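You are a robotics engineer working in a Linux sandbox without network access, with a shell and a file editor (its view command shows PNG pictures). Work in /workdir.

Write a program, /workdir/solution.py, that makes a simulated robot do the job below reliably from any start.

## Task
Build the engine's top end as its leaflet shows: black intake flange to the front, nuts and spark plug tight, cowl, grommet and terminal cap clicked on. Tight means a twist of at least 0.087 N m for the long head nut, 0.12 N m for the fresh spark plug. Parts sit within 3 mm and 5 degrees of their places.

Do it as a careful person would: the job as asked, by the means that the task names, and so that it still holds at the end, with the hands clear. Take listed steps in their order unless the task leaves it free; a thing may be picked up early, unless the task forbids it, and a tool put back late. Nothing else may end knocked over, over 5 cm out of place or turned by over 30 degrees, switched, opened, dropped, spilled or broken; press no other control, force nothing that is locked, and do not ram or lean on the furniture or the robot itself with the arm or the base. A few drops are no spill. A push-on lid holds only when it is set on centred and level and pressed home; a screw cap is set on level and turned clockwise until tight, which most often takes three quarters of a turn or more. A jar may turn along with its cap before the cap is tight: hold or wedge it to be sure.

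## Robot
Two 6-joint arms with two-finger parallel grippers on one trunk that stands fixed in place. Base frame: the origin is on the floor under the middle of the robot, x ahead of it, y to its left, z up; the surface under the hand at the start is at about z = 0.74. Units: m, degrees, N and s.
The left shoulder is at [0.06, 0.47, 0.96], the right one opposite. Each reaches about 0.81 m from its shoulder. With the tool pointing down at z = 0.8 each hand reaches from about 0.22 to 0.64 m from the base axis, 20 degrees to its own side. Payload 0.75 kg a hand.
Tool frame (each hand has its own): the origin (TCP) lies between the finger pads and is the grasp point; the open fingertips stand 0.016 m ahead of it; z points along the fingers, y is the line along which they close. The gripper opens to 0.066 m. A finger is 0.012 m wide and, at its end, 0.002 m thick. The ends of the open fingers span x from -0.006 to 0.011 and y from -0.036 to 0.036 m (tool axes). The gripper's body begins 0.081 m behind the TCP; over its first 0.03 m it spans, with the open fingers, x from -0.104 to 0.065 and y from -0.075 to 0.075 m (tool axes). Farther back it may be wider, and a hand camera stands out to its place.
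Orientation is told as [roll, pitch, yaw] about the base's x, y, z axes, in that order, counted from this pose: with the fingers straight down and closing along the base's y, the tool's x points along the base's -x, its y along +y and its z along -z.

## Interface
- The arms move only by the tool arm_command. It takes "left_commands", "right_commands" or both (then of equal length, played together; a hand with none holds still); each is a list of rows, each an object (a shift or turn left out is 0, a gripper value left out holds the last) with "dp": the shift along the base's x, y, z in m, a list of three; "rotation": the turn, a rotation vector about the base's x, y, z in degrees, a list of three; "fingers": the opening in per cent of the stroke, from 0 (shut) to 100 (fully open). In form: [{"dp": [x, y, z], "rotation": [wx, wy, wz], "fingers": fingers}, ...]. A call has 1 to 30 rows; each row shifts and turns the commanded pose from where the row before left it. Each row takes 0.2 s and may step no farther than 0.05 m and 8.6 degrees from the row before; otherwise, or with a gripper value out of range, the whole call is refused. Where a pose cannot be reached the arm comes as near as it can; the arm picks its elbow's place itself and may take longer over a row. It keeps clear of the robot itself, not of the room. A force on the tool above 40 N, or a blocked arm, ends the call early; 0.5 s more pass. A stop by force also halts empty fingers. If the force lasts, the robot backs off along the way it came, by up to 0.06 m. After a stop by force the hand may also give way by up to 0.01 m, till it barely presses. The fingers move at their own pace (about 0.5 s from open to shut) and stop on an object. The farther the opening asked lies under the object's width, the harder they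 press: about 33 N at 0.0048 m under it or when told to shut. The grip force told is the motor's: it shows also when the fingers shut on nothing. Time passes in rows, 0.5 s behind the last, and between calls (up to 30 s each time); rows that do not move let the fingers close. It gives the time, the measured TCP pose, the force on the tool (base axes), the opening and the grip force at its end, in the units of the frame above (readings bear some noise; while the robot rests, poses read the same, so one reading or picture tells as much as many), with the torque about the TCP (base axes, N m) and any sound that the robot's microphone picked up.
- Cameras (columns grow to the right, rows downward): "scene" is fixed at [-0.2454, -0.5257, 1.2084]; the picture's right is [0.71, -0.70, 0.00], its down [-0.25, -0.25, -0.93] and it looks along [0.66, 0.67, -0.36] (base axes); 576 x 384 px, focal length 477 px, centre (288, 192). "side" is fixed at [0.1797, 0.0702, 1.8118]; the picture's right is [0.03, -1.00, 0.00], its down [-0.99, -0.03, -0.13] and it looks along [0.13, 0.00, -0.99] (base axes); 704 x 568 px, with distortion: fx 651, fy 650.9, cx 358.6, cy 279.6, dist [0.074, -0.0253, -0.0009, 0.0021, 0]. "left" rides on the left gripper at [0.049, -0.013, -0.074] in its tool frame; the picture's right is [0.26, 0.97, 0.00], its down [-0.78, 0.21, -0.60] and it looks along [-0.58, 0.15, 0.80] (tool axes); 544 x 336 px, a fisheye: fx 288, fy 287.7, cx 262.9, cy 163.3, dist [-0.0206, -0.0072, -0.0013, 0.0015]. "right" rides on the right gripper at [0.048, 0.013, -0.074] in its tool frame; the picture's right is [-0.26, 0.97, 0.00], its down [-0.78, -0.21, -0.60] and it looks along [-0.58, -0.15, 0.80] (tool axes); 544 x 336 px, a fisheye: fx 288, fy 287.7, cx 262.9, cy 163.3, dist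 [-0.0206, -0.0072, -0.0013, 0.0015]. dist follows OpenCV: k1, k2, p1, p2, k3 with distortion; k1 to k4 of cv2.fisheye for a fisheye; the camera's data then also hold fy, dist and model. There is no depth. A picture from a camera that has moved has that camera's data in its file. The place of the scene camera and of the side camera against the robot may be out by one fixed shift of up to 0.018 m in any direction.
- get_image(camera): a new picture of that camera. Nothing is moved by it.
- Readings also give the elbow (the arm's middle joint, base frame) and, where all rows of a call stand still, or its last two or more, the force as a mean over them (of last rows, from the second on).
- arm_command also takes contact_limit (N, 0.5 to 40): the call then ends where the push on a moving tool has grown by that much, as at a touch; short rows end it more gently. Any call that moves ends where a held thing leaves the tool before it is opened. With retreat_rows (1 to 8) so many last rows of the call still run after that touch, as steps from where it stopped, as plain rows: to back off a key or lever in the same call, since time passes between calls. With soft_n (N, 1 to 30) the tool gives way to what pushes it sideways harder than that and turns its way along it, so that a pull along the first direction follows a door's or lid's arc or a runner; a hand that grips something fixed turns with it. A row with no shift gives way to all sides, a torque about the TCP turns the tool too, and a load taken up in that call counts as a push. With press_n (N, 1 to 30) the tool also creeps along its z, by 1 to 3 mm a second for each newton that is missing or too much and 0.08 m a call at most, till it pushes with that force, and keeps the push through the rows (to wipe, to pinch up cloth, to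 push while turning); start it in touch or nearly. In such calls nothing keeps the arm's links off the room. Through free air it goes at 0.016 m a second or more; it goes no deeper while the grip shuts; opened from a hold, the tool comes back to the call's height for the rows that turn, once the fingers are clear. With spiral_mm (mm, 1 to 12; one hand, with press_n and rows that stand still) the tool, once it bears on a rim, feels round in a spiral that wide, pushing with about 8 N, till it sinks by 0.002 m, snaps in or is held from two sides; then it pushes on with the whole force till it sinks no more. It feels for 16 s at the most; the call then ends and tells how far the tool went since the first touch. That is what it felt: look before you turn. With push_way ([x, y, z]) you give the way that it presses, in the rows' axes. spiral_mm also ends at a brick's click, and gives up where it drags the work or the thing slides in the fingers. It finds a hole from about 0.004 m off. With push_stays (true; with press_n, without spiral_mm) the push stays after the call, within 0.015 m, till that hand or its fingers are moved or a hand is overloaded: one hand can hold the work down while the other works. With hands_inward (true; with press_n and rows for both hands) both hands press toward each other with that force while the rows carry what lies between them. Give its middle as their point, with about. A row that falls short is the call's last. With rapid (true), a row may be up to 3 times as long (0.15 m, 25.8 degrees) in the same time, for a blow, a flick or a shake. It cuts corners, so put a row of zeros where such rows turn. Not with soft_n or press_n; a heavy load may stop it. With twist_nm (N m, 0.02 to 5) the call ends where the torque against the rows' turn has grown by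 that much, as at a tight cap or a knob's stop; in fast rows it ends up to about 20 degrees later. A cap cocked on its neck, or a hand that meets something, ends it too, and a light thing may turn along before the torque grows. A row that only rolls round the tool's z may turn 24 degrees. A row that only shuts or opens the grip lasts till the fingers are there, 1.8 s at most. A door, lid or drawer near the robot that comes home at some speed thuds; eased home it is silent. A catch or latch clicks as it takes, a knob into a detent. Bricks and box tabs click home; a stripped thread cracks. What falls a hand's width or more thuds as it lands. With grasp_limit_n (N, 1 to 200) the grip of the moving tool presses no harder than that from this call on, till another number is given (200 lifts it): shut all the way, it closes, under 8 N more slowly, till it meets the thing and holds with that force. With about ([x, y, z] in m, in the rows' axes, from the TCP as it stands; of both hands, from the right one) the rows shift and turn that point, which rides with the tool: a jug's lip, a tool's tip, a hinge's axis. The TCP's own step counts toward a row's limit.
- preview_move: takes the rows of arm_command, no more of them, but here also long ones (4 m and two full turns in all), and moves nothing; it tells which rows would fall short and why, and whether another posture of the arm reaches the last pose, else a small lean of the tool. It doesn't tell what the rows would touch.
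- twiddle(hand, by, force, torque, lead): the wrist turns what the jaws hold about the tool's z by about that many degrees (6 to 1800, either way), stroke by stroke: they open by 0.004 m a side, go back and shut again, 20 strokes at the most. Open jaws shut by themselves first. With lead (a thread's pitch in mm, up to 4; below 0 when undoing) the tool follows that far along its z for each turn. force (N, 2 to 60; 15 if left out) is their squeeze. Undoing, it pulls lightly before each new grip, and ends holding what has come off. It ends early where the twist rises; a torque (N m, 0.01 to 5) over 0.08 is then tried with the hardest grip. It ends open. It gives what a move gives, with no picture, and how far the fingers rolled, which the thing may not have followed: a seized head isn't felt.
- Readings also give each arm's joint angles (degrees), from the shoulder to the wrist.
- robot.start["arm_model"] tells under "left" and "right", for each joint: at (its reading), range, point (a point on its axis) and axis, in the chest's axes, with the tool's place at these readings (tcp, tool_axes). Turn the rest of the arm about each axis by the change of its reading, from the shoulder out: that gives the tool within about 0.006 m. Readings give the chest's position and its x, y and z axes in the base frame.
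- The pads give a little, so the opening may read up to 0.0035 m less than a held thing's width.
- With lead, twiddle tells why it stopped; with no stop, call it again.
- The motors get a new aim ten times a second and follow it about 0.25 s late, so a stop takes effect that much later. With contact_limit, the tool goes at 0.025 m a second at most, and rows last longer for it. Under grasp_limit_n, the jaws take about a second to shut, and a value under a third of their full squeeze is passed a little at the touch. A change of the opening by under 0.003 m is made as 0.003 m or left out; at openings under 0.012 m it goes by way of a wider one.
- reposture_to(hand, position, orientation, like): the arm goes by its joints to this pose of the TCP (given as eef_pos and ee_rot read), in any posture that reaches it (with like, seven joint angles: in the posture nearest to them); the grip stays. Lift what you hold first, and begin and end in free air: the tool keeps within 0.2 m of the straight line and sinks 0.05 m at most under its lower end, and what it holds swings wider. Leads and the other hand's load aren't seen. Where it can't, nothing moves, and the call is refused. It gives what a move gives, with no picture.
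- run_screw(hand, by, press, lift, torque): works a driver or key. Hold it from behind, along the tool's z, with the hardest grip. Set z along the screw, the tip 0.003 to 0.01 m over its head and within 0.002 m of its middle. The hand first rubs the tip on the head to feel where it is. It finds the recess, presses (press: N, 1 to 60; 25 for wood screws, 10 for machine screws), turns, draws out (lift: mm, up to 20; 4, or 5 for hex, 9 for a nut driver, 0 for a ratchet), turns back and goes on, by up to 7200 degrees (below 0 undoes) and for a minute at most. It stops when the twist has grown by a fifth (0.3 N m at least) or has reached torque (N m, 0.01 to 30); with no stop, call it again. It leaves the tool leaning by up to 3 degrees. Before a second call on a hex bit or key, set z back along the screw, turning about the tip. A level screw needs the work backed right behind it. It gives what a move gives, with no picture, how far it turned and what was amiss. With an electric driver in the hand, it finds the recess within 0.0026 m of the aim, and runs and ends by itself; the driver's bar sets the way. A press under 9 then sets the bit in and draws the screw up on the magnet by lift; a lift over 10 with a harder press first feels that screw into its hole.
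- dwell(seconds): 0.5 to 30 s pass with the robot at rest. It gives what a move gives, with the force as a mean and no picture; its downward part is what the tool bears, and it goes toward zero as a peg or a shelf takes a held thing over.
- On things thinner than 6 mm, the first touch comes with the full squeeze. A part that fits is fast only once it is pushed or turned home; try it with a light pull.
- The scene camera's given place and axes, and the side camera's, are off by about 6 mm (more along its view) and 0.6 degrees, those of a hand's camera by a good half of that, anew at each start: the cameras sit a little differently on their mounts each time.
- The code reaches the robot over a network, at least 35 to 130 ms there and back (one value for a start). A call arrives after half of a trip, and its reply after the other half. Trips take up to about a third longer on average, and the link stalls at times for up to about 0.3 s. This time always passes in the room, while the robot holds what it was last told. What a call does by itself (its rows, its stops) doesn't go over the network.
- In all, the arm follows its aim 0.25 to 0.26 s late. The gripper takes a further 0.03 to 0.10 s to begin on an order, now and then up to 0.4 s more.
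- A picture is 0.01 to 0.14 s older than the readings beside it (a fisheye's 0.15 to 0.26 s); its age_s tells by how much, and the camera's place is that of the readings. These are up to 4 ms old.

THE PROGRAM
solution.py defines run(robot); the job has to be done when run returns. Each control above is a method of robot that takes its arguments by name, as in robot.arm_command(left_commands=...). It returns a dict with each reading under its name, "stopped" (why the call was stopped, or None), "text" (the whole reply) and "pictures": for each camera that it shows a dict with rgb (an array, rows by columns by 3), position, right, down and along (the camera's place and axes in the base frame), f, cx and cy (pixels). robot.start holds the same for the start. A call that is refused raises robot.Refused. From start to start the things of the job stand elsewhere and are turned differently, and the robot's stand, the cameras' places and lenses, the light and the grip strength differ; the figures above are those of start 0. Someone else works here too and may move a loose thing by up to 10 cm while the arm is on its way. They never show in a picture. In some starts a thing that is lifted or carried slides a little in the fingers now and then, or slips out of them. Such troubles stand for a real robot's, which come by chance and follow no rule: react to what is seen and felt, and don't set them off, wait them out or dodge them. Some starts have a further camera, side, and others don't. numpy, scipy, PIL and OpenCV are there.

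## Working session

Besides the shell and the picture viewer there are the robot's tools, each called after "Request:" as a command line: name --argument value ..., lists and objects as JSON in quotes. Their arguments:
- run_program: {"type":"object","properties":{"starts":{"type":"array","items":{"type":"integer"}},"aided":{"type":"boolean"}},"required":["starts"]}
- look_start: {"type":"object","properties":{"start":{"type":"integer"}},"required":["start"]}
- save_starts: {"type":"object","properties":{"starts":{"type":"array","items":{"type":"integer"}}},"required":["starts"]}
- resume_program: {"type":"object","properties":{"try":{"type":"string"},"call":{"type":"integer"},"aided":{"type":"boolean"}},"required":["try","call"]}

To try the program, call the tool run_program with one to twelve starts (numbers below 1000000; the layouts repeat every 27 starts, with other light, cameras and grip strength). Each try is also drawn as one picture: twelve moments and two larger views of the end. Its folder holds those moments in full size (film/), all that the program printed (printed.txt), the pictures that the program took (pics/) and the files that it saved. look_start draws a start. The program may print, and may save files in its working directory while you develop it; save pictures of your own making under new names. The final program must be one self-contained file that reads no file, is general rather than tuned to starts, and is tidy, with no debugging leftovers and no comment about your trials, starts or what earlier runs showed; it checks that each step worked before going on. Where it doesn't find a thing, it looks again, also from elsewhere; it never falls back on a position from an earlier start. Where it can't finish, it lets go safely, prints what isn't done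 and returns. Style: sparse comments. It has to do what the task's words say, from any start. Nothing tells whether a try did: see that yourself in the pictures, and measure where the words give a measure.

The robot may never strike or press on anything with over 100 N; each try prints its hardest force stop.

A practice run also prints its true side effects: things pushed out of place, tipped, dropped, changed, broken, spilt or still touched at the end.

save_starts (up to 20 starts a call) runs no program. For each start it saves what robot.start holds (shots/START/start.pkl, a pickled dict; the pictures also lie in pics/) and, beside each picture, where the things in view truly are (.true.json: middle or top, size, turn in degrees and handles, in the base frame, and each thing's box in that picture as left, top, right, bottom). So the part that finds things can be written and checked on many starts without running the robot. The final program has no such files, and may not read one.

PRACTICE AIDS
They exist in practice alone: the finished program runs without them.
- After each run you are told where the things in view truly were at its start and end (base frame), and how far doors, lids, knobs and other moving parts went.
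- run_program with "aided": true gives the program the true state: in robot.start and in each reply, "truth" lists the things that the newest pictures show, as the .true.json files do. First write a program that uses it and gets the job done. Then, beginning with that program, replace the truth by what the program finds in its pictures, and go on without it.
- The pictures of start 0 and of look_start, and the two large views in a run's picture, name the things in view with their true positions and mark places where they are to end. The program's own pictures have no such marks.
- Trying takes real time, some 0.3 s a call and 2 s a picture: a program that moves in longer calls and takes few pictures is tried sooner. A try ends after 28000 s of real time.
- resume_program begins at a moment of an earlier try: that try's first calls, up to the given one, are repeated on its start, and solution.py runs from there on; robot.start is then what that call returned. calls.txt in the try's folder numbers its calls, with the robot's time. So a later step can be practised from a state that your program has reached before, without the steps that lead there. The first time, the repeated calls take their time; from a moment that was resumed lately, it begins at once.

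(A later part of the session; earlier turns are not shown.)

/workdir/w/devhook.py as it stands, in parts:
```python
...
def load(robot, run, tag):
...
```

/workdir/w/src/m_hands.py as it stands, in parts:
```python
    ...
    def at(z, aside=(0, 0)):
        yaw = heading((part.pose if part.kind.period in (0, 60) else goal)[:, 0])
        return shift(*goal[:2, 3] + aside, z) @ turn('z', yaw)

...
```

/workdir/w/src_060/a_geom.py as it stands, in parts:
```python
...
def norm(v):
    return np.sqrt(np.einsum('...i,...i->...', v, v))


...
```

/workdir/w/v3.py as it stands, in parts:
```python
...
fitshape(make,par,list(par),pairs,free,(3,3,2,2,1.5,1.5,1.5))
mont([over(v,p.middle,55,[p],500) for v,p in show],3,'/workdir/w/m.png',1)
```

Request:
run_program --starts '[1000,1001,1002,1003,1004,1005,1006,1007,1008,1009,1010,1011]'

```text
start 1000: the program ran to its end; ended at 2821 s after 1843 calls; force stops 0; side effects: none; picture: runs/063_start1000/film.png
truly, at the start (base frame, m): base gasket middle [0.305, 0.3, 0.756], turned -90.0 degrees; cylinder barrel middle [0.407, 0.168, 0.764], turned 163.0 degrees; copper head gasket middle [0.305, 0.21, 0.756], turned -90.0 degrees; cylinder head middle [0.418, 0.285, 0.754], turned -75.0 degrees; head washer middle [0.285, -0.129, 0.756], turned -90.0 degrees; head washer middle [0.282, -0.188, 0.747], turned -92.0 degrees; head washer middle [0.285, -0.217, 0.756], turned -90.0 degrees; head washer middle [0.285, -0.261, 0.756], turned -90.0 degrees; long head nut middle [0.366, -0.06, 0.745], turned -141.0 degrees; long head nut middle [0.341, -0.101, 0.748], turned -62.0 degrees; long head nut middle [0.349, -0.183, 0.748], turned -114.0 degrees; long head nut middle [0.354, -0.273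, 0.745], turned 169.0 degrees; fresh spark plug middle [0.415, -0.12, 0.767], turned -90.0 degrees; red cowl middle [0.433, -0.194, 0.761], turned -93.0 degrees; cowl grommet middle [0.5, -0.08, 0.747], turned -88.0 degrees; terminal cap middle [0.463, -0.262, 0.756], turned -69.0 degrees
truly, at the end (base frame, m): base gasket middle [0.44, 0.03, 0.823], turned -91.0 degrees; cylinder barrel middle [0.437, 0.03, 0.848], turned -90.0 degrees; copper head gasket middle [0.44, 0.03, 0.872], turned -91.0 degrees; cylinder head middle [0.44, 0.029, 0.887], turned -90.0 degrees; head washer middle [0.42, 0.01, 0.887], turned -32.0 degrees; head washer middle [0.46, 0.009, 0.887], turned -55.0 degrees; head washer middle [0.46, 0.05, 0.887], turned 133.0 degrees; head washer middle [0.42, 0.05, 0.887], turned -166.0 degrees; long head nut middle [0.46, 0.01, 0.896], turned -14.0 degrees; long head nut middle [0.42, 0.01, 0.896], turned 23.0 degrees; long head nut middle [0.46, 0.05, 0.896], turned 70.0 degrees; long head nut middle [0.42, 0.05, 0.896], turned -123.0 degrees; fresh spark plug middle [0.44, 0.029, 0.915], turned -15.0 degrees; red cowl middle [0.44, 0.029, 0.898], turned -90.0 degrees; cowl grommet middle [0.44, 0.029, 0.921], turned -90.0 degrees; terminal cap middle [0.44, 0.029, 0.938], turned -83.0 degrees
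The top end is built.

start 1001: the program ran to its end; ended at 3218 s after 2048 calls; force stops 0; side effects: none; picture: runs/063_start1001/film.png
truly, at the start (base frame, m): base gasket middle [0.41, 0.241, 0.755], turned -93.0 degrees; cylinder barrel middle [0.63, 0.108, 0.764], turned -116.0 degrees; copper head gasket middle [0.403, 0.161, 0.756], turned -89.0 degrees; cylinder head middle [0.549, 0.26, 0.754], turned -14.0 degrees; head washer middle [0.385, -0.179, 0.756], turned -90.0 degrees; head washer middle [0.385, -0.223, 0.756], turned -90.0 degrees; head washer middle [0.388, -0.255, 0.747], turned -95.0 degrees; head washer middle [0.385, -0.311, 0.756], turned -90.0 degrees; long head nut middle [0.476, -0.105, 0.745], turned -70.0 degrees; long head nut middle [0.558, -0.128, 0.745], turned 104.0 degrees; long head nut middle [0.441, -0.159, 0.748], turned -113.0 degrees; long head nut middle [0.531, -0.322, 0.745], turned -89.0 degrees; fresh spark plug middle [0.515, -0.17, 0.767], turned -90.0 degrees; red cowl middle [0.506, -0.248, 0.761], turned -81.0 degrees; cowl grommet middle [0.596, -0.185, 0.747], turned 154.0 degrees; terminal cap middle [0.66, -0.203, 0.749], turned 107.0 degrees
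truly, at the end (base frame, m): base gasket middle [0.539, -0.02, 0.823], turned -90.0 degrees; cylinder barrel middle [0.536, -0.02, 0.848], turned -90.0 degrees; copper head gasket middle [0.539, -0.021, 0.872], turned -90.0 degrees; cylinder head middle [0.539, -0.021, 0.887], turned -90.0 degrees; head washer middle [0.519, -0.04, 0.887], turned -25.0 degrees; head washer middle [0.559, 0.0, 0.887], turned -49.0 degrees; head washer middle [0.559, -0.04, 0.887], turned -82.0 degrees; long head nut middle [0.52, -0.04, 0.896], turned -56.0 degrees; long head nut middle [0.52, 0.0, 0.896], turned -57.0 degrees; long head nut middle [0.56, -0.04, 0.896], turned -6.0 degrees; long head nut middle [0.56, 0.0, 0.896], turned -100.0 degrees; fresh spark plug middle [0.539, -0.021, 0.915], turned -74.0 degrees; red cowl middle [0.539, -0.021, 0.898], turned -90.0 degrees; cowl grommet middle [0.539, -0.021, 0.921], turned 152.0 degrees; terminal cap middle [0.539, -0.021, 0.938], turned -27.0 degrees; wound line spool middle [0.4, 0.445, 0.759], turned -90.0 degrees
Trying again: the right arm cannot reach that far.
The top end is built.

start 1002: the program ran to its end; ended at 1589 s after 1231 calls; force stops 0; side effects: none; picture: runs/063_start1002/film.png
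truly, at the start (base frame, m): base gasket middle [0.305, 0.3, 0.756], turned -90.0 degrees; cylinder barrel middle [0.408, 0.139, 0.764], turned -94.0 degrees; copper head gasket middle [0.305, 0.21, 0.756], turned -90.0 degrees; cylinder head middle [0.504, 0.331, 0.754], turned -72.0 degrees; head washer middle [0.285, -0.129, 0.756], turned -90.0 degrees; head washer middle [0.285, -0.173, 0.756], turned -90.0 degrees; head washer middle [0.284, -0.23, 0.747], turned -76.0 degrees; head washer middle [0.285, -0.261, 0.756], turned -90.0 degrees; long head nut middle [0.369, -0.14, 0.748], turned -85.0 degrees; long head nut middle [0.349, -0.182, 0.745], turned 177.0 degrees; long head nut middle [0.424, -0.178, 0.748], turned -92.0 degrees; long head nut middle [0.225, -0.141, 0.748], turned -91.0 degrees; fresh spark plug middle [0.415, -0.12, 0.767], turned -90.0 degrees; red cowl middle [0.445, -0.248, 0.761], turned -81.0 degrees; cowl grommet middle [0.537, -0.063, 0.747], turned -108.0 degrees; terminal cap middle [0.63, -0.148, 0.749], turned 27.0 degrees
truly, at the end (base frame, m): base gasket middle [0.439, 0.03, 0.823], turned -90.0 degrees; cylinder barrel middle [0.437, 0.029, 0.848], turned -90.0 degrees; copper head gasket middle [0.44, 0.03, 0.872], turned -90.0 degrees; cylinder head middle [0.44, 0.03, 0.887], turned -90.0 degrees; head washer middle [0.42, 0.01, 0.888], turned 153.0 degrees; head washer middle [0.385, 0.007, 0.746], turned 25.0 degrees; head washer middle [0.42, 0.05, 0.888], turned 23.0 degrees; head washer middle [0.46, 0.05, 0.888], turned 134.0 degrees; long head nut middle [0.369, -0.14, 0.748], turned -85.0 degrees; long head nut middle [0.349, -0.182, 0.745], turned 177.0 degrees; long head nut middle [0.424, -0.178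, 0.748], turned -92.0 degrees; long head nut middle [0.225, -0.141, 0.748], turned -91.0 degrees; fresh spark plug middle [0.415, -0.12, 0.767], turned -90.0 degrees; red cowl middle [0.445, -0.248, 0.761], turned -81.0 degrees; cowl grommet middle [0.537, -0.063, 0.747], turned -108.0 degrees; terminal cap middle [0.63, -0.148, 0.749], turned 27.0 degrees
Trying again: the washer slipped from the fingers.
Trying again: the washer is not on its seat.
Stopped: the washer cannot be found.
Not done: washer, nut, nut, nut, nut, spark plug, cowl, grommet, terminal cap.

start 1003: the program ran to its end; ended at 2986 s after 1916 calls; force stops 0; side effects: none; picture: runs/063_start1003/film.png
truly, at the start (base frame, m): base gasket middle [0.355, 0.25, 0.756], turned -90.0 degrees; cylinder barrel middle [0.488, 0.148, 0.764], turned 98.0 degrees; copper head gasket middle [0.355, 0.16, 0.756], turned -90.0 degrees; cylinder head middle [0.484, 0.265, 0.754], turned -14.0 degrees; head washer middle [0.335, -0.179, 0.756], turned -90.0 degrees; head washer middle [0.335, -0.223, 0.756], turned -90.0 degrees; head washer middle [0.335, -0.267, 0.756], turned -90.0 degrees; head washer middle [0.335, -0.311, 0.756], turned -90.0 degrees; long head nut middle [0.518, -0.12, 0.745], turned 139.0 degrees; long head nut middle [0.512, -0.195, 0.748], turned -96.0 degrees; long head nut middle [0.294, -0.261, 0.748], turned -53.0 degrees; long head nut middle [0.283, -0.204, 0.748], turned -72.0 degrees; fresh spark plug middle [0.465, -0.17, 0.767], turned -90.0 degrees; red cowl middle [0.49, -0.285, 0.761], turned -126.0 degrees; cowl grommet middle [0.609, -0.062, 0.747], turned -76.0 degrees; terminal cap middle [0.571, -0.293, 0.756], turned -119.0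 degrees
truly, at the end (base frame, m): base gasket middle [0.489, -0.02, 0.823], turned 90.0 degrees; cylinder barrel middle [0.487, -0.02, 0.848], turned -90.0 degrees; copper head gasket middle [0.489, -0.019, 0.872], turned 90.0 degrees; cylinder head middle [0.49, -0.02, 0.887], turned -90.0 degrees; head washer middle [0.47, -0.04, 0.887], turned -45.0 degrees; head washer middle [0.509, 0.0, 0.887], turned 134.0 degrees; head washer middle [0.47, 0.0, 0.887], turned 104.0 degrees; head washer middle [0.51, -0.039, 0.887], turned 154.0 degrees; long head nut middle [0.47, 0.0, 0.896], turned -43.0 degrees; long head nut middle [0.51, -0.04, 0.896], turned -54.0 degrees; long head nut middle [0.51, 0.0, 0.896], turned -116.0 degrees; long head nut middle [0.47, -0.04, 0.896], turned -114.0 degrees; fresh spark plug middle [0.49, -0.02, 0.915], turned -15.0 degrees; red cowl middle [0.49, -0.02, 0.898], turned -91.0 degrees; cowl grommet middle [0.49, -0.02, 0.921], turned -106.0 degrees; terminal cap middle [0.49, -0.02, 0.938], turned -75.0 degrees
Trying again: the fingers missed the nut.
Trying again: the nut is no longer where it was.
The top end is built.

start 1004: the program ran to its end; ended at 2867 s after 1919 calls; force stops 0; side effects: none; picture: runs/063_start1004/film.png
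truly, at the start (base frame, m): base gasket middle [0.305, 0.25, 0.756], turned -90.0 degrees; cylinder barrel middle [0.423, 0.116, 0.764], turned 26.0 degrees; copper head gasket middle [0.305, 0.16, 0.756], turned -90.0 degrees; cylinder head middle [0.513, 0.237, 0.754], turned 164.0 degrees; head washer middle [0.285, -0.179, 0.756], turned -90.0 degrees; head washer middle [0.285, -0.223, 0.756], turned -90.0 degrees; head washer middle [0.285, -0.267, 0.756], turned -90.0 degrees; head washer middle [0.285, -0.311, 0.756], turned -90.0 degrees; long head nut middle [0.364, -0.19, 0.748], turned -111.0 degrees; long head nut middle [0.374, -0.107, 0.748], turned -95.0 degrees; long head nut middle [0.273, -0.135, 0.748], turned -74.0 degrees; long head nut middle [0.348, -0.253, 0.745], turned 90.0 degrees; fresh spark plug middle [0.415, -0.199, 0.749], turned 177.0 degrees; red cowl middle [0.435, -0.299, 0.761], turned -77.0 degrees; cowl grommet middle [0.548, -0.117, 0.747], turned -99.0 degrees; terminal cap middle [0.485, -0.201, 0.749], turned -111.0 degrees
truly, at the end (base frame, m): base gasket middle [0.439, -0.02, 0.823], turned 90.0 degrees; cylinder barrel middle [0.436, -0.02, 0.848], turned -90.0 degrees; copper head gasket middle [0.441, -0.021, 0.872], turned -90.0 degrees; cylinder head middle [0.44, -0.02, 0.887], turned 90.0 degrees; head washer middle [0.419, -0.04, 0.887], turned -48.0 degrees; head washer middle [0.46, 0.0, 0.887], turned 135.0 degrees; head washer middle [0.42, 0.0, 0.887], turned -164.0 degrees; head washer middle [0.46, -0.04, 0.887], turned -165.0 degrees; long head nut middle [0.46, 0.0, 0.896], turned -112.0 degrees; long head nut middle [0.42, 0.0, 0.896], turned 3.0 degrees; long head nut middle [0.42, -0.04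, 0.896], turned -110.0 degrees; long head nut middle [0.46, -0.04, 0.896], turned -97.0 degrees; fresh spark plug middle [0.44, -0.02, 0.915], turned -32.0 degrees; red cowl middle [0.44, -0.02, 0.898], turned -90.0 degrees; cowl grommet middle [0.44, -0.02, 0.921], turned -114.0 degrees; terminal cap middle [0.44, -0.02, 0.938], turned -61.0 degrees
Trying again: the fingers missed the spark plug.
Trying again: the grommet slipped from the fingers.
The top end is built.

start 1005: the program ran to its end; ended at 3138 s after 2018 calls; force stops 0; side effects: none; picture: runs/063_start1005/film.png
truly, at the start (base frame, m): base gasket middle [0.306, 0.257, 0.756], turned -88.0 degrees; cylinder barrel middle [0.534, 0.265, 0.764], turned -66.0 degrees; copper head gasket middle [0.305, 0.16, 0.756], turned -90.0 degrees; cylinder head middle [0.424, 0.289, 0.754], turned 166.0 degrees; head washer middle [0.285, -0.179, 0.756], turned -90.0 degrees; head washer middle [0.288, -0.21, 0.747], turned -88.0 degrees; head washer middle [0.286, -0.252, 0.747], turned -89.0 degrees; head washer middle [0.285, -0.296, 0.747], turned -77.0 degrees; long head nut middle [0.233, -0.061, 0.748], turned -127.0 degrees; long head nut middle [0.33, -0.17, 0.748], turned -79.0 degrees; long head nut middle [0.365, -0.179, 0.748], turned -85.0 degrees; long head nut middle [0.335, -0.29, 0.745], turned -144.0 degrees; fresh spark plug middle [0.415, -0.17, 0.767], turned -90.0 degrees; red cowl middle [0.416, -0.27, 0.761], turned -142.0 degrees; cowl grommet middle [0.527, -0.171, 0.747], turned -83.0 degrees; terminal cap middle [0.553, -0.264, 0.756], turned -97.0 degrees
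truly, at the end (base frame, m): base gasket middle [0.44, -0.02, 0.823], turned 91.0 degrees; cylinder barrel middle [0.437, -0.02, 0.848], turned -90.0 degrees; copper head gasket middle [0.44, -0.021, 0.872], turned -90.0 degrees; cylinder head middle [0.44, -0.021, 0.887], turned 90.0 degrees; head washer middle [0.46, 0.0, 0.887], turned 147.0 degrees; head washer middle [0.459, -0.04, 0.887], turned 170.0 degrees; head washer middle [0.42, 0.0, 0.887], turned -72.0 degrees; head washer middle [0.42, -0.04, 0.887], turned -98.0 degrees; long head nut middle [0.42, 0.0, 0.896], turned 15.0 degrees; long head nut middle [0.42, -0.04, 0.896], turned -38.0 degrees; long head nut middle [0.46, 0.0, 0.896], turned -52.0 degrees; long head nut middle [0.46, -0.04, 0.896], turned -159.0 degrees; fresh spark plug middle [0.44, -0.021, 0.915], turned -60.0 degrees; red cowl middle [0.44, -0.021, 0.898], turned -91.0 degrees; cowl grommet middle [0.44, -0.021, 0.921], turned -66.0 degrees; terminal cap middle [0.44, -0.021, 0.938], turned -69.0 degrees
The top end is built.

start 1006: the program ran to its end; ended at 3181 s after 1965 calls; force stops 0; side effects: none; picture: runs/063_start1006/film.png
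truly, at the start (base frame, m): base gasket middle [0.403, 0.196, 0.756], turned -94.0 degrees; cylinder barrel middle [0.596, 0.061, 0.764], turned -140.0 degrees; copper head gasket middle [0.405, 0.11, 0.756], turned -90.0 degrees; cylinder head middle [0.55, 0.219, 0.754], turned 139.0 degrees; head washer middle [0.385, -0.229, 0.756], turned -90.0 degrees; head washer middle [0.382, -0.287, 0.747], turned -90.0 degrees; head washer middle [0.383, -0.326, 0.752], turned -89.0 degrees; head washer middle [0.385, -0.361, 0.756], turned -90.0 degrees; long head nut middle [0.449, -0.215, 0.745], turned -132.0 degrees; long head nut middle [0.344, -0.21, 0.748], turned -87.0 degrees; long head nut middle [0.439, -0.288, 0.748], turned -110.0 degrees; long head nut middle [0.476, -0.258, 0.748], turned -95.0 degrees; fresh spark plug middle [0.515, -0.22, 0.767], turned -90.0 degrees; red cowl middle [0.544, -0.314, 0.761], turned 2.0 degrees; cowl grommet middle [0.631, -0.183, 0.747], turned -55.0 degrees; terminal cap middle [0.672, -0.286, 0.756], turned -55.0 degrees
truly, at the end (base frame, m): base gasket middle [0.54, -0.071, 0.823], turned -90.0 degrees; cylinder barrel middle [0.537, -0.07, 0.848], turned -90.0 degrees; copper head gasket middle [0.541, -0.071, 0.872], turned -90.0 degrees; cylinder head middle [0.539, -0.07, 0.887], turned 89.0 degrees; head washer middle [0.52, -0.09, 0.887], turned -46.0 degrees; head washer middle [0.52, -0.05, 0.887], turned 156.0 degrees; head washer middle [0.56, -0.05, 0.887], turned 149.0 degrees; long head nut middle [0.56, -0.09, 0.896], turned -118.0 degrees; long head nut middle [0.52, -0.05, 0.896], turned -120.0 degrees; long head nut middle [0.56, -0.05, 0.896], turned 56.0 degrees; long head nut middle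 [0.52, -0.09, 0.896], turned 8.0 degrees; fresh spark plug middle [0.539, -0.07, 0.915], turned -15.0 degrees; red cowl middle [0.539, -0.07, 0.898], turned 89.0 degrees; cowl grommet middle [0.539, -0.07, 0.921], turned -38.0 degrees; terminal cap middle [0.539, -0.07, 0.938], turned -22.0 degrees; wound line spool middle [0.4, 0.395, 0.759], turned -90.0 degrees
Trying again: the fingers missed the washer.
The top end is built.

start 1007: the program ran to its end; ended at 2916 s after 1911 calls; force stops 0; side effects: none; picture: runs/063_start1007/film.png
truly, at the start (base frame, m): base gasket middle [0.355, 0.3, 0.756], turned -90.0 degrees; cylinder barrel middle [0.47, 0.189, 0.764], turned -116.0 degrees; copper head gasket middle [0.355, 0.21, 0.756], turned -90.0 degrees; cylinder head middle [0.665, 0.211, 0.754], turned 5.0 degrees; head washer middle [0.329, -0.142, 0.747], turned -87.0 degrees; head washer middle [0.335, -0.173, 0.756], turned -90.0 degrees; head washer middle [0.335, -0.217, 0.756], turned -90.0 degrees; head washer middle [0.339, -0.248, 0.747], turned -95.0 degrees; long head nut middle [0.416, -0.012, 0.748], turned -93.0 degrees; long head nut middle [0.385, -0.205, 0.748], turned -104.0 degrees; long head nut middle [0.371, -0.252, 0.745], turned -28.0 degrees; long head nut middle [0.379, -0.13, 0.748], turned -115.0 degrees; fresh spark plug middle [0.44, -0.102, 0.749], turned -111.0 degrees; red cowl middle [0.467, -0.232, 0.761], turned -143.0 degrees; cowl grommet middle [0.527, -0.125, 0.747], turned -109.0 degrees; terminal cap middle [0.58, -0.117, 0.756], turned -88.0 degrees
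truly, at the end (base frame, m): base gasket middle [0.489, 0.029, 0.823], turned -90.0 degrees; cylinder barrel middle [0.487, 0.03, 0.848], turned -91.0 degrees; copper head gasket middle [0.49, 0.03, 0.872], turned -90.0 degrees; cylinder head middle [0.489, 0.03, 0.887], turned -91.0 degrees; head washer middle [0.47, 0.05, 0.887], turned -178.0 degrees; head washer middle [0.51, 0.05, 0.887], turned 134.0 degrees; head washer middle [0.47, 0.01, 0.887], turned -70.0 degrees; head washer middle [0.51, 0.01, 0.888], turned 67.0 degrees; long head nut middle [0.51, 0.05, 0.896], turned 68.0 degrees; long head nut middle [0.47, 0.05, 0.896], turned -106.0 degrees; long head nut middle [0.47, 0.01, 0.896], turned -113.0 degrees; fresh spark plug middle [0.441, -0.1, 0.749], turned -119.0 degrees; red cowl middle [0.467, -0.232, 0.761], turned -143.0 degrees; cowl grommet middle [0.527, -0.125, 0.747], turned -109.0 degrees; terminal cap middle [0.58, -0.117, 0.756], turned -88.0 degrees; wound line spool middle [0.35, 0.495, 0.759], turned -90.0 degrees
Trying again: the nut slipped from the fingers.
Trying again: the fingers missed the nut.
Trying again: the nut is no longer where it was.
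Trying again: the nut is no longer where it was.
Trying again: the nut is no longer where it was.
Stopped: the nut cannot be found.
Not done: nut, spark plug, cowl, grommet, terminal cap.

start 1008: the program ran to its end; ended at 3050 s after 1952 calls; force stops 0; side effects: none; picture: runs/063_start1008/film.png
truly, at the start (base frame, m): base gasket middle [0.355, 0.2, 0.756], turned -90.0 degrees; cylinder barrel middle [0.446, 0.143, 0.764], turned -70.0 degrees; copper head gasket middle [0.356, 0.113, 0.756], turned -86.0 degrees; cylinder head middle [0.331, 0.292, 0.754], turned 174.0 degrees; head washer middle [0.335, -0.229, 0.756], turned -90.0 degrees; head washer middle [0.335, -0.273, 0.756], turned -90.0 degrees; head washer middle [0.332, -0.328, 0.75], turned -95.0 degrees; head washer middle [0.335, -0.361, 0.756], turned -90.0 degrees; long head nut middle [0.476, -0.169, 0.748], turned -101.0 degrees; long head nut middle [0.28, -0.235, 0.748], turned -67.0 degrees; long head nut middle [0.286, -0.276, 0.745], turned -169.0 degrees; long head nut middle [0.446, -0.276, 0.745], turned -167.0 degrees; fresh spark plug middle [0.465, -0.22, 0.767], turned -90.0 degrees; red cowl middle [0.485, -0.354, 0.761], turned -86.0 degrees; cowl grommet middle [0.579, -0.167, 0.747], turned -58.0 degrees; terminal cap middle [0.704, -0.268, 0.749], turned 40.0 degrees
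truly, at the end (base frame, m): base gasket middle [0.49, -0.071, 0.823], turned -90.0 degrees; cylinder barrel middle [0.486, -0.07, 0.848], turned -90.0 degrees; copper head gasket middle [0.491, -0.07, 0.872], turned -90.0 degrees; cylinder head middle [0.49, -0.071, 0.887], turned 90.0 degrees; head washer middle [0.47, -0.09, 0.887], turned -50.0 degrees; head washer middle [0.469, -0.05, 0.887], turned 16.0 degrees; head washer middle [0.51, -0.09, 0.887], turned -39.0 degrees; head washer middle [0.51, -0.05, 0.887], turned 162.0 degrees; long head nut middle [0.47, -0.09, 0.896], turned -51.0 degrees; long head nut middle [0.51, -0.05, 0.896], turned -110.0 degrees; long head nut middle [0.47, -0.05, 0.896], turned -163.0 degrees; long head nut middle [0.51, -0.09, 0.896], turned -9.0 degrees; fresh spark plug middle [0.49, -0.071, 0.915], turned -136.0 degrees; red cowl middle [0.49, -0.071, 0.898], turned -91.0 degrees; cowl grommet middle [0.49, -0.071, 0.921], turned -75.0 degrees; terminal cap middle [0.49, -0.071, 0.938], turned 175.0 degrees
Trying again: the base gasket sticks on its way down.
Trying again: the base gasket slipped from the fingers.
Trying again: the cowl slipped from the fingers.
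The top end is built.

start 1009: the program ran to its end; ended at 2874 s after 1883 calls; force stops 0; side effects: none; picture: runs/063_start1009/film.png
truly, at the start (base frame, m): base gasket middle [0.355, 0.3, 0.756], turned -90.0 degrees; cylinder barrel middle [0.458, 0.206, 0.764], turned 29.0 degrees; copper head gasket middle [0.355, 0.21, 0.756], turned -90.0 degrees; cylinder head middle [0.637, 0.314, 0.754], turned -28.0 degrees; head washer middle [0.336, -0.129, 0.756], turned -90.0 degrees; head washer middle [0.329, -0.161, 0.747], turned -91.0 degrees; head washer middle [0.335, -0.217, 0.756], turned -90.0 degrees; head washer middle [0.335, -0.261, 0.756], turned -90.0 degrees; long head nut middle [0.404, -0.016, 0.745], turned 96.0 degrees; long head nut middle [0.382, -0.167, 0.745], turned 137.0 degrees; long head nut middle [0.288, -0.209, 0.748], turned -64.0 degrees; long head nut middle [0.431, -0.275, 0.748], turned -86.0 degrees; fresh spark plug middle [0.465, -0.12, 0.767], turned -90.0 degrees; red cowl middle [0.463, -0.207, 0.761], turned -106.0 degrees; cowl grommet middle [0.527, -0.103, 0.747], turned -96.0 degrees; terminal cap middle [0.558, -0.184, 0.756], turned -70.0 degrees
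truly, at the end (base frame, m): base gasket middle [0.489, 0.03, 0.823], turned 90.0 degrees; cylinder barrel middle [0.487, 0.031, 0.848], turned -90.0 degrees; copper head gasket middle [0.489, 0.029, 0.872], turned -90.0 degrees; cylinder head middle [0.49, 0.031, 0.887], turned -90.0 degrees; head washer middle [0.51, 0.05, 0.887], turned -46.0 degrees; head washer middle [0.51, 0.01, 0.887], turned -83.0 degrees; head washer middle [0.47, 0.009, 0.887], turned -46.0 degrees; long head nut middle [0.47, 0.05, 0.896], turned -70.0 degrees; long head nut middle [0.51, 0.01, 0.896], turned -53.0 degrees; long head nut middle [0.47, 0.01, 0.896], turned -115.0 degrees; long head nut middle [0.51, 0.05, 0.896], turned 4.0 degrees; fresh spark plug middle [0.49, 0.031, 0.915], turned -134.0 degrees; red cowl middle [0.49, 0.031, 0.898], turned -89.0 degrees; cowl grommet middle [0.49, 0.031, 0.921], turned -67.0 degrees; terminal cap middle [0.49, 0.031, 0.938], turned 4.0 degrees; wound line spool middle [0.35, 0.495, 0.759], turned -90.0 degrees
Trying again: the cowl is no longer where it was.
The top end is built.

start 1010: the program ran to its end; ended at 2950 s after 1982 calls; force stops 0; side effects: none; picture: runs/063_start1010/film.png
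truly, at the start (base frame, m): base gasket middle [0.303, 0.402, 0.756], turned -89.0 degrees; cylinder barrel middle [0.447, 0.316, 0.764], turned -131.0 degrees; copper head gasket middle [0.305, 0.31, 0.756], turned -90.0 degrees; cylinder head middle [0.487, 0.421, 0.754], turned 111.0 degrees; head washer middle [0.285, -0.029, 0.756], turned -90.0 degrees; head washer middle [0.286, -0.06, 0.747], turned -92.0 degrees; head washer middle [0.285, -0.117, 0.756], turned -90.0 degrees; head washer middle [0.285, -0.161, 0.756], turned -90.0 degrees; long head nut middle [0.369, 0.051, 0.745], turned -179.0 degrees; long head nut middle [0.352, -0.09, 0.748], turned -120.0 degrees; long head nut middle [0.334, -0.033, 0.745], turned -161.0 degrees; long head nut middle [0.463, -0.033, 0.748], turned -105.0 degrees; fresh spark plug middle [0.415, -0.02, 0.767], turned -90.0 degrees; red cowl middle [0.444, -0.127, 0.761], turned -105.0 degrees; cowl grommet middle [0.542, 0.073, 0.747], turned -98.0 degrees; terminal cap middle [0.521, -0.039, 0.756], turned -60.0 degrees
truly, at the end (base frame, m): base gasket middle [0.439, 0.129, 0.823], turned -90.0 degrees; cylinder barrel middle [0.437, 0.13, 0.848], turned -91.0 degrees; copper head gasket middle [0.44, 0.13, 0.872], turned -90.0 degrees; cylinder head middle [0.441, 0.13, 0.887], turned 90.0 degrees; head washer middle [0.46, 0.15, 0.887], turned -61.0 degrees; head washer middle [0.46, 0.11, 0.887], turned 130.0 degrees; head washer middle [0.42, 0.111, 0.887], turned 148.0 degrees; head washer middle [0.42, 0.15, 0.887], turned -159.0 degrees; long head nut middle [0.46, 0.11, 0.896], turned -151.0 degrees; long head nut middle [0.46, 0.15, 0.896], turned -7.0 degrees; long head nut middle [0.42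, 0.15, 0.896], turned 161.0 degrees; fresh spark plug middle [0.441, 0.13, 0.915], turned -106.0 degrees; red cowl middle [0.441, 0.13, 0.898], turned -90.0 degrees; cowl grommet middle [0.441, 0.13, 0.921], turned -95.0 degrees; terminal cap middle [0.441, 0.13, 0.938], turned -78.0 degrees; valve seat middle [0.39, -0.344, 0.744], turned -90.0 degrees
Trying again: the spark plug slipped from the fingers.
The top end is built.

start 1011: the program ran to its end; ended at 2972 s after 1902 calls; force stops 0; side effects: none; picture: runs/063_start1011/film.png
truly, at the start (base frame, m): base gasket middle [0.355, 0.3, 0.756], turned -90.0 degrees; cylinder barrel middle [0.446, 0.32, 0.764], turned 69.0 degrees; copper head gasket middle [0.355, 0.21, 0.756], turned -90.0 degrees; cylinder head middle [0.477, 0.185, 0.754], turned -100.0 degrees; head washer middle [0.335, -0.129, 0.756], turned -90.0 degrees; head washer middle [0.333, -0.186, 0.747], turned -92.0 degrees; head washer middle [0.335, -0.217, 0.756], turned -90.0 degrees; head washer middle [0.335, -0.261, 0.756], turned -90.0 degrees; long head nut middle [0.415, -0.042, 0.745], turned -21.0 degrees; long head nut middle [0.359, -0.087, 0.748], turned -54.0 degrees; long head nut middle [0.298, -0.144, 0.748], turned -95.0 degrees; long head nut middle [0.401, -0.24, 0.745], turned 37.0 degrees; fresh spark plug middle [0.465, -0.12, 0.767], turned -90.0 degrees; red cowl middle [0.468, -0.237, 0.761], turned -80.0 degrees; cowl grommet middle [0.565, -0.083, 0.747], turned -71.0 degrees; terminal cap middle [0.629, -0.158, 0.756], turned -119.0 degrees
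truly, at the end (base frame, m): base gasket middle [0.49, 0.029, 0.823], turned 90.0 degrees; cylinder barrel middle [0.487, 0.03, 0.848], turned -90.0 degrees; copper head gasket middle [0.49, 0.031, 0.872], turned -91.0 degrees; cylinder head middle [0.489, 0.03, 0.887], turned -90.0 degrees; head washer middle [0.509, 0.05, 0.887], turned 134.0 degrees; head washer middle [0.509, 0.01, 0.887], turned 66.0 degrees; head washer middle [0.469, 0.05, 0.887], turned 104.0 degrees; head washer middle [0.469, 0.01, 0.887], turned 134.0 degrees; long head nut middle [0.51, 0.01, 0.896], turned -75.0 degrees; long head nut middle [0.47, 0.01, 0.896], turned 34.0 degrees; long head nut middle [0.51, 0.05, 0.896], turned -70.0 degrees; long head nut middle [0.47, 0.05, 0.896], turned -109.0 degrees; fresh spark plug middle [0.489, 0.03, 0.915], turned -138.0 degrees; red cowl middle [0.489, 0.03, 0.898], turned -91.0 degrees; cowl grommet middle [0.489, 0.03, 0.921], turned -59.0 degrees; terminal cap middle [0.489, 0.03, 0.938], turned -100.0 degrees
Trying again: the washer slipped from the fingers.
The top end is built.
```

```bash
cd /workdir; cp solution.py w/solution_063.py; cp -r w/src w/src_063; ls runs/063_start1002 | head -20; ls runs/063_start1002/pics | wc -l; ls runs/063_start1002/pics | tail -5; ls runs/063_start1002/film; grep -n -i -E "left the|stopp|thud" runs/063_start1002/calls.txt | head; sed -n 1,5p runs/063_start1002/calls.txt | cut -c1-200; cat runs/063_start1002/pics/$(ls runs/063_start1002/pics | grep json | tail -1) | head -c 900
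```

```text
calls.txt
film
film.png
pics
printed.txt
solution.py
538
985_right.png
990_right.json
990_right.png
997_left.json
997_left.png
00_0s.png
01_47s.png
02_92s.png
03_130s.png
04_209s.png
05_364s.png
06_555s.png
07_725s.png
08_899s.png
09_1054s.png
10_1299s.png
11_1589s.png
1 1.6 s reposture_to
2 3.4 s reposture_to
3 4.4 s arm_command
4 5.5 s dwell
5 5.5 s get_image
{"position": [0.2904, 0.5914, 0.9032], "right": [-0.9279, 0.3728, 0.0113], "down": [0.3514, 0.8634, 0.362], "along": [0.1252, 0.34, -0.9321], "f": 288.0, "cx": 262.9, "cy": 163.3, "fy": 287.7, "dist": [-0.0206, -0.0072, -0.0013, 0.0015], "model": "fisheye", "age_s": 0.219}
```

View /workdir/runs/063_start1002/film.png

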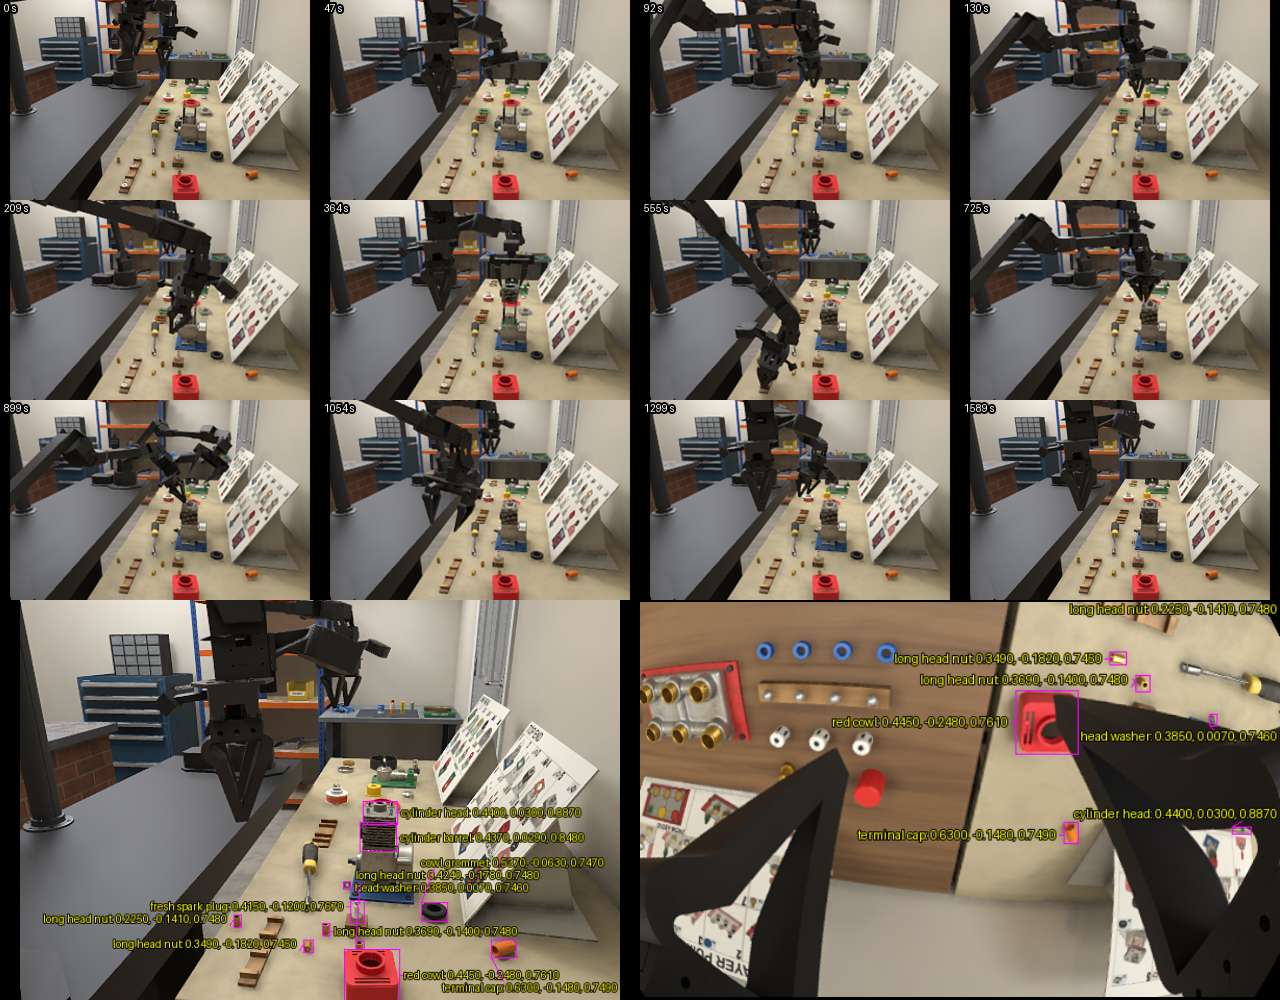

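```bash
cd /workdir && cat > w/at.py <<'E'
# at.py run start x y z (base, mm) from to [n] [R]: crops of the program's pictures round a point
import sys,glob,json,cv2,numpy as np
run,start=int(sys.argv[1]),sys.argv[2]; P=np.array(sys.argv[3:6],float)/1e3; a,b=int(sys.argv[6]),int(sys.argv[7]); n=int(sys.argv[8]) if sys.argv[8:] else 8; R=float(sys.argv[9]) if sys.argv[9:] else 45
out=[]
for f in glob.glob('/workdir/runs/%03d_start%s/pics/*.json'%(run,start)):
    k=int(f.split('/')[-1].split('_')[0]); c=json.load(open(f))
    if not a<=k<=b or 'position' not in c: continue
    d=P-c['position']; x,y,z=[d@c[w] for w in('right','down','along')]; th=np.arctan2(np.hypot(x,y),z); s=288*th/np.hypot(x,y); u,v=c['cx']+s*x,c['cy']+s*y
    if 30<u<514 and 20<v<250: out.append((np.linalg.norm(d),k,f,u,v))
ims=[]
for d,k,f,u,v in sorted(sorted(out)[:n],key=lambda o:o[1]):
    im=cv2.imread(f[:-4]+'png'); s=160/(R*.288/d); A=np.array([[-s,0,160+s*u],[0,-s,160+s*v]]); t=cv2.warpAffine(im,A,(320,320),flags=cv2.INTER_CUBIC); t=((t/255.)**.75*255).astype(np.uint8)
    cv2.putText(t,f.split('/')[-1][:-5],(4,16),0,.55,(0,255,255),2); ims.append(t)
while len(ims)%4: ims.append(ims[0]*0)
cv2.imwrite('/workdir/w/m.png',np.vstack([np.hstack(ims[i:i+4]) for i in range(0,len(ims),4)]))
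E
python w/at.py 63 1002 385 7 746 600 1300 12 50; ls runs/063_start1002/pics | grep png | sort -n | awk -F_ '$1>400 && $1<900' | tr '\n' ' ' | sed 's/.png//g; s/ight//g; s/eft//g'
```

```text
401_r 404_l 405_r 410_l 411_r 415_l 417_r 424_l 425_r 432_l 437_l 441_l 457_l 458_r 461_l 462_r 469_l 470_r 474_l 475_r 482_l 483_r 491_r 495_r 499_r 521_r 522_l 526_r 527_l 532_r 534_l 541_r 542_l 549_r 553_r 558_r 576_r 577_l 580_r 581_l 587_r 588_l 605_l 613_r 618_r 622_r 626_r 644_r 645_l 649_r 650_l 655_r 656_l 662_r 663_l 670_r 671_l 679_r 683_r 687_r 720_r 724_r 729_r 748_r 749_l 752_r 753_l 764_r 765_l 773_r 774_l 781_l 788_r 792_r 797_r 801_r 806_r 810_r 815_r 819_r 823_r 830_l 834_l 838_l 844_l 848_l 852_l 856_l 860_l 864_l 868_l 872_l 879_r 883_r 888_r 892_r 896_r 
```

View /workdir/w/m.png

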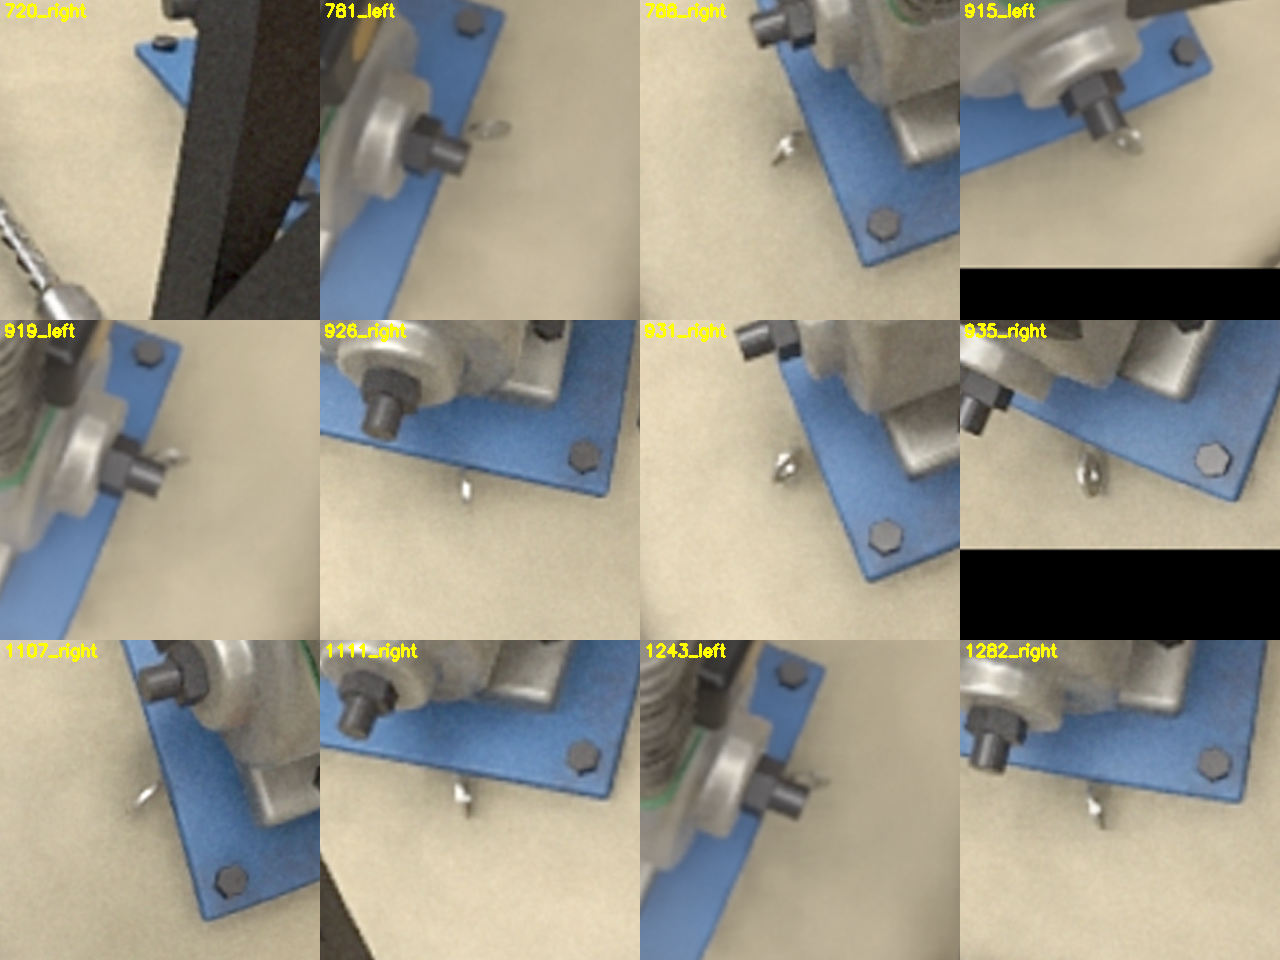

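```bash
cd /workdir && python w/at.py 63 1002 460 10 905 745 775 8 40; cp w/m.png w/m1.png; sed -n 670,700p runs/063_start1002/calls.txt | tr '\n' ';'; ls runs/063_start1007/film;  ls runs/063_start1007/pics | grep png | sort -n | awk -F_ '$1>1050' | tr '\n' ' ' | sed 's/.png//g; s/ight//g; s/eft//g; s/_//g'
```

```text
670 845.5 s dwell;671 845.5 s get_image;672 851.8 s arm_command;673 852.6 s reposture_to;674 853.7 s dwell;675 853.8 s get_image;676 857.6 s arm_command;677 858.4 s reposture_to;678 859.3 s reposture_to;679 860.1 s reposture_to;680 861.0 s reposture_to;681 861.9 s reposture_to;682 862.7 s reposture_to;683 863.5 s reposture_to;684 865.3 s arm_command;685 866.2 s reposture_to;686 867.0 s reposture_to;687 867.8 s reposture_to;688 874.6 s arm_command;689 879.0 s arm_command;690 879.8 s reposture_to;691 883.1 s arm_command;692 883.9 s reposture_to;693 885.0 s dwell;694 885.1 s get_image;695 885.1 s get_image;696 886.4 s reposture_to;697 887.5 s dwell;698 887.6 s get_image;699 887.7 s get_image;700 889.1 s reposture_to;00_0s.png
01_71s.png
02_117s.png
03_261s.png
04_509s.png
05_780s.png
06_965s.png
07_1320s.png
08_1806s.png
09_2346s.png
10_2601s.png
11_2916s.png
1145l 1152r 1159l 1163l 1168l 1192r 1196r 1201r 1221r 1222l 1225r 1226l 1236r 1237l 1244r 1245l 1252l 1368l 1375r 1382l 1386l 1393r 1397r 1404l 1409l 1413l 1432l 1436l 1443r 1447r 1451r 1455r 1460r 1464r 1468r 1475l 1479l 1483l 1489l 1493l 1497l 1501l 1505l 1509l 1513l 1517l 1524r 1528r 1532r 1536r 1540r 1544r 1548r 1552r 1559l 1563l 1570r 1574r 1578r 1583r 1588r 1592r 1597r 1601r 1605r 1609r 1616l 1623r 1627r 1631r 1636r 1640r 1644r 1651l 1656l 1660l 1665l 1669l 1673l 1680r 1684r 1691l 1695l 1699l 1706r 1710r 1714r 1721l 1725l 1729l 1734l 1738l 1742l 1746l 1750l 1754l 1759l 1763l 1767l 1774r 1778r 1782r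 1786r 1790r 1794r 1798r 1802r 1806r 1813l 1817l 1821l 1825l 1829l 1833l 1837l 1841l 1845l 1852r 1856r 1860r 1864r 1869r 1873r 1877r 1881r 1888l 1892l 1896l 1900l 1904l 1908l 1912l 1916l 1920l 1927r 1931r 1935r 1939r 1943r 1947r 1951r 1955r 1959r 1965r 1969r 1974r 1978r 1982r 1986r 
```

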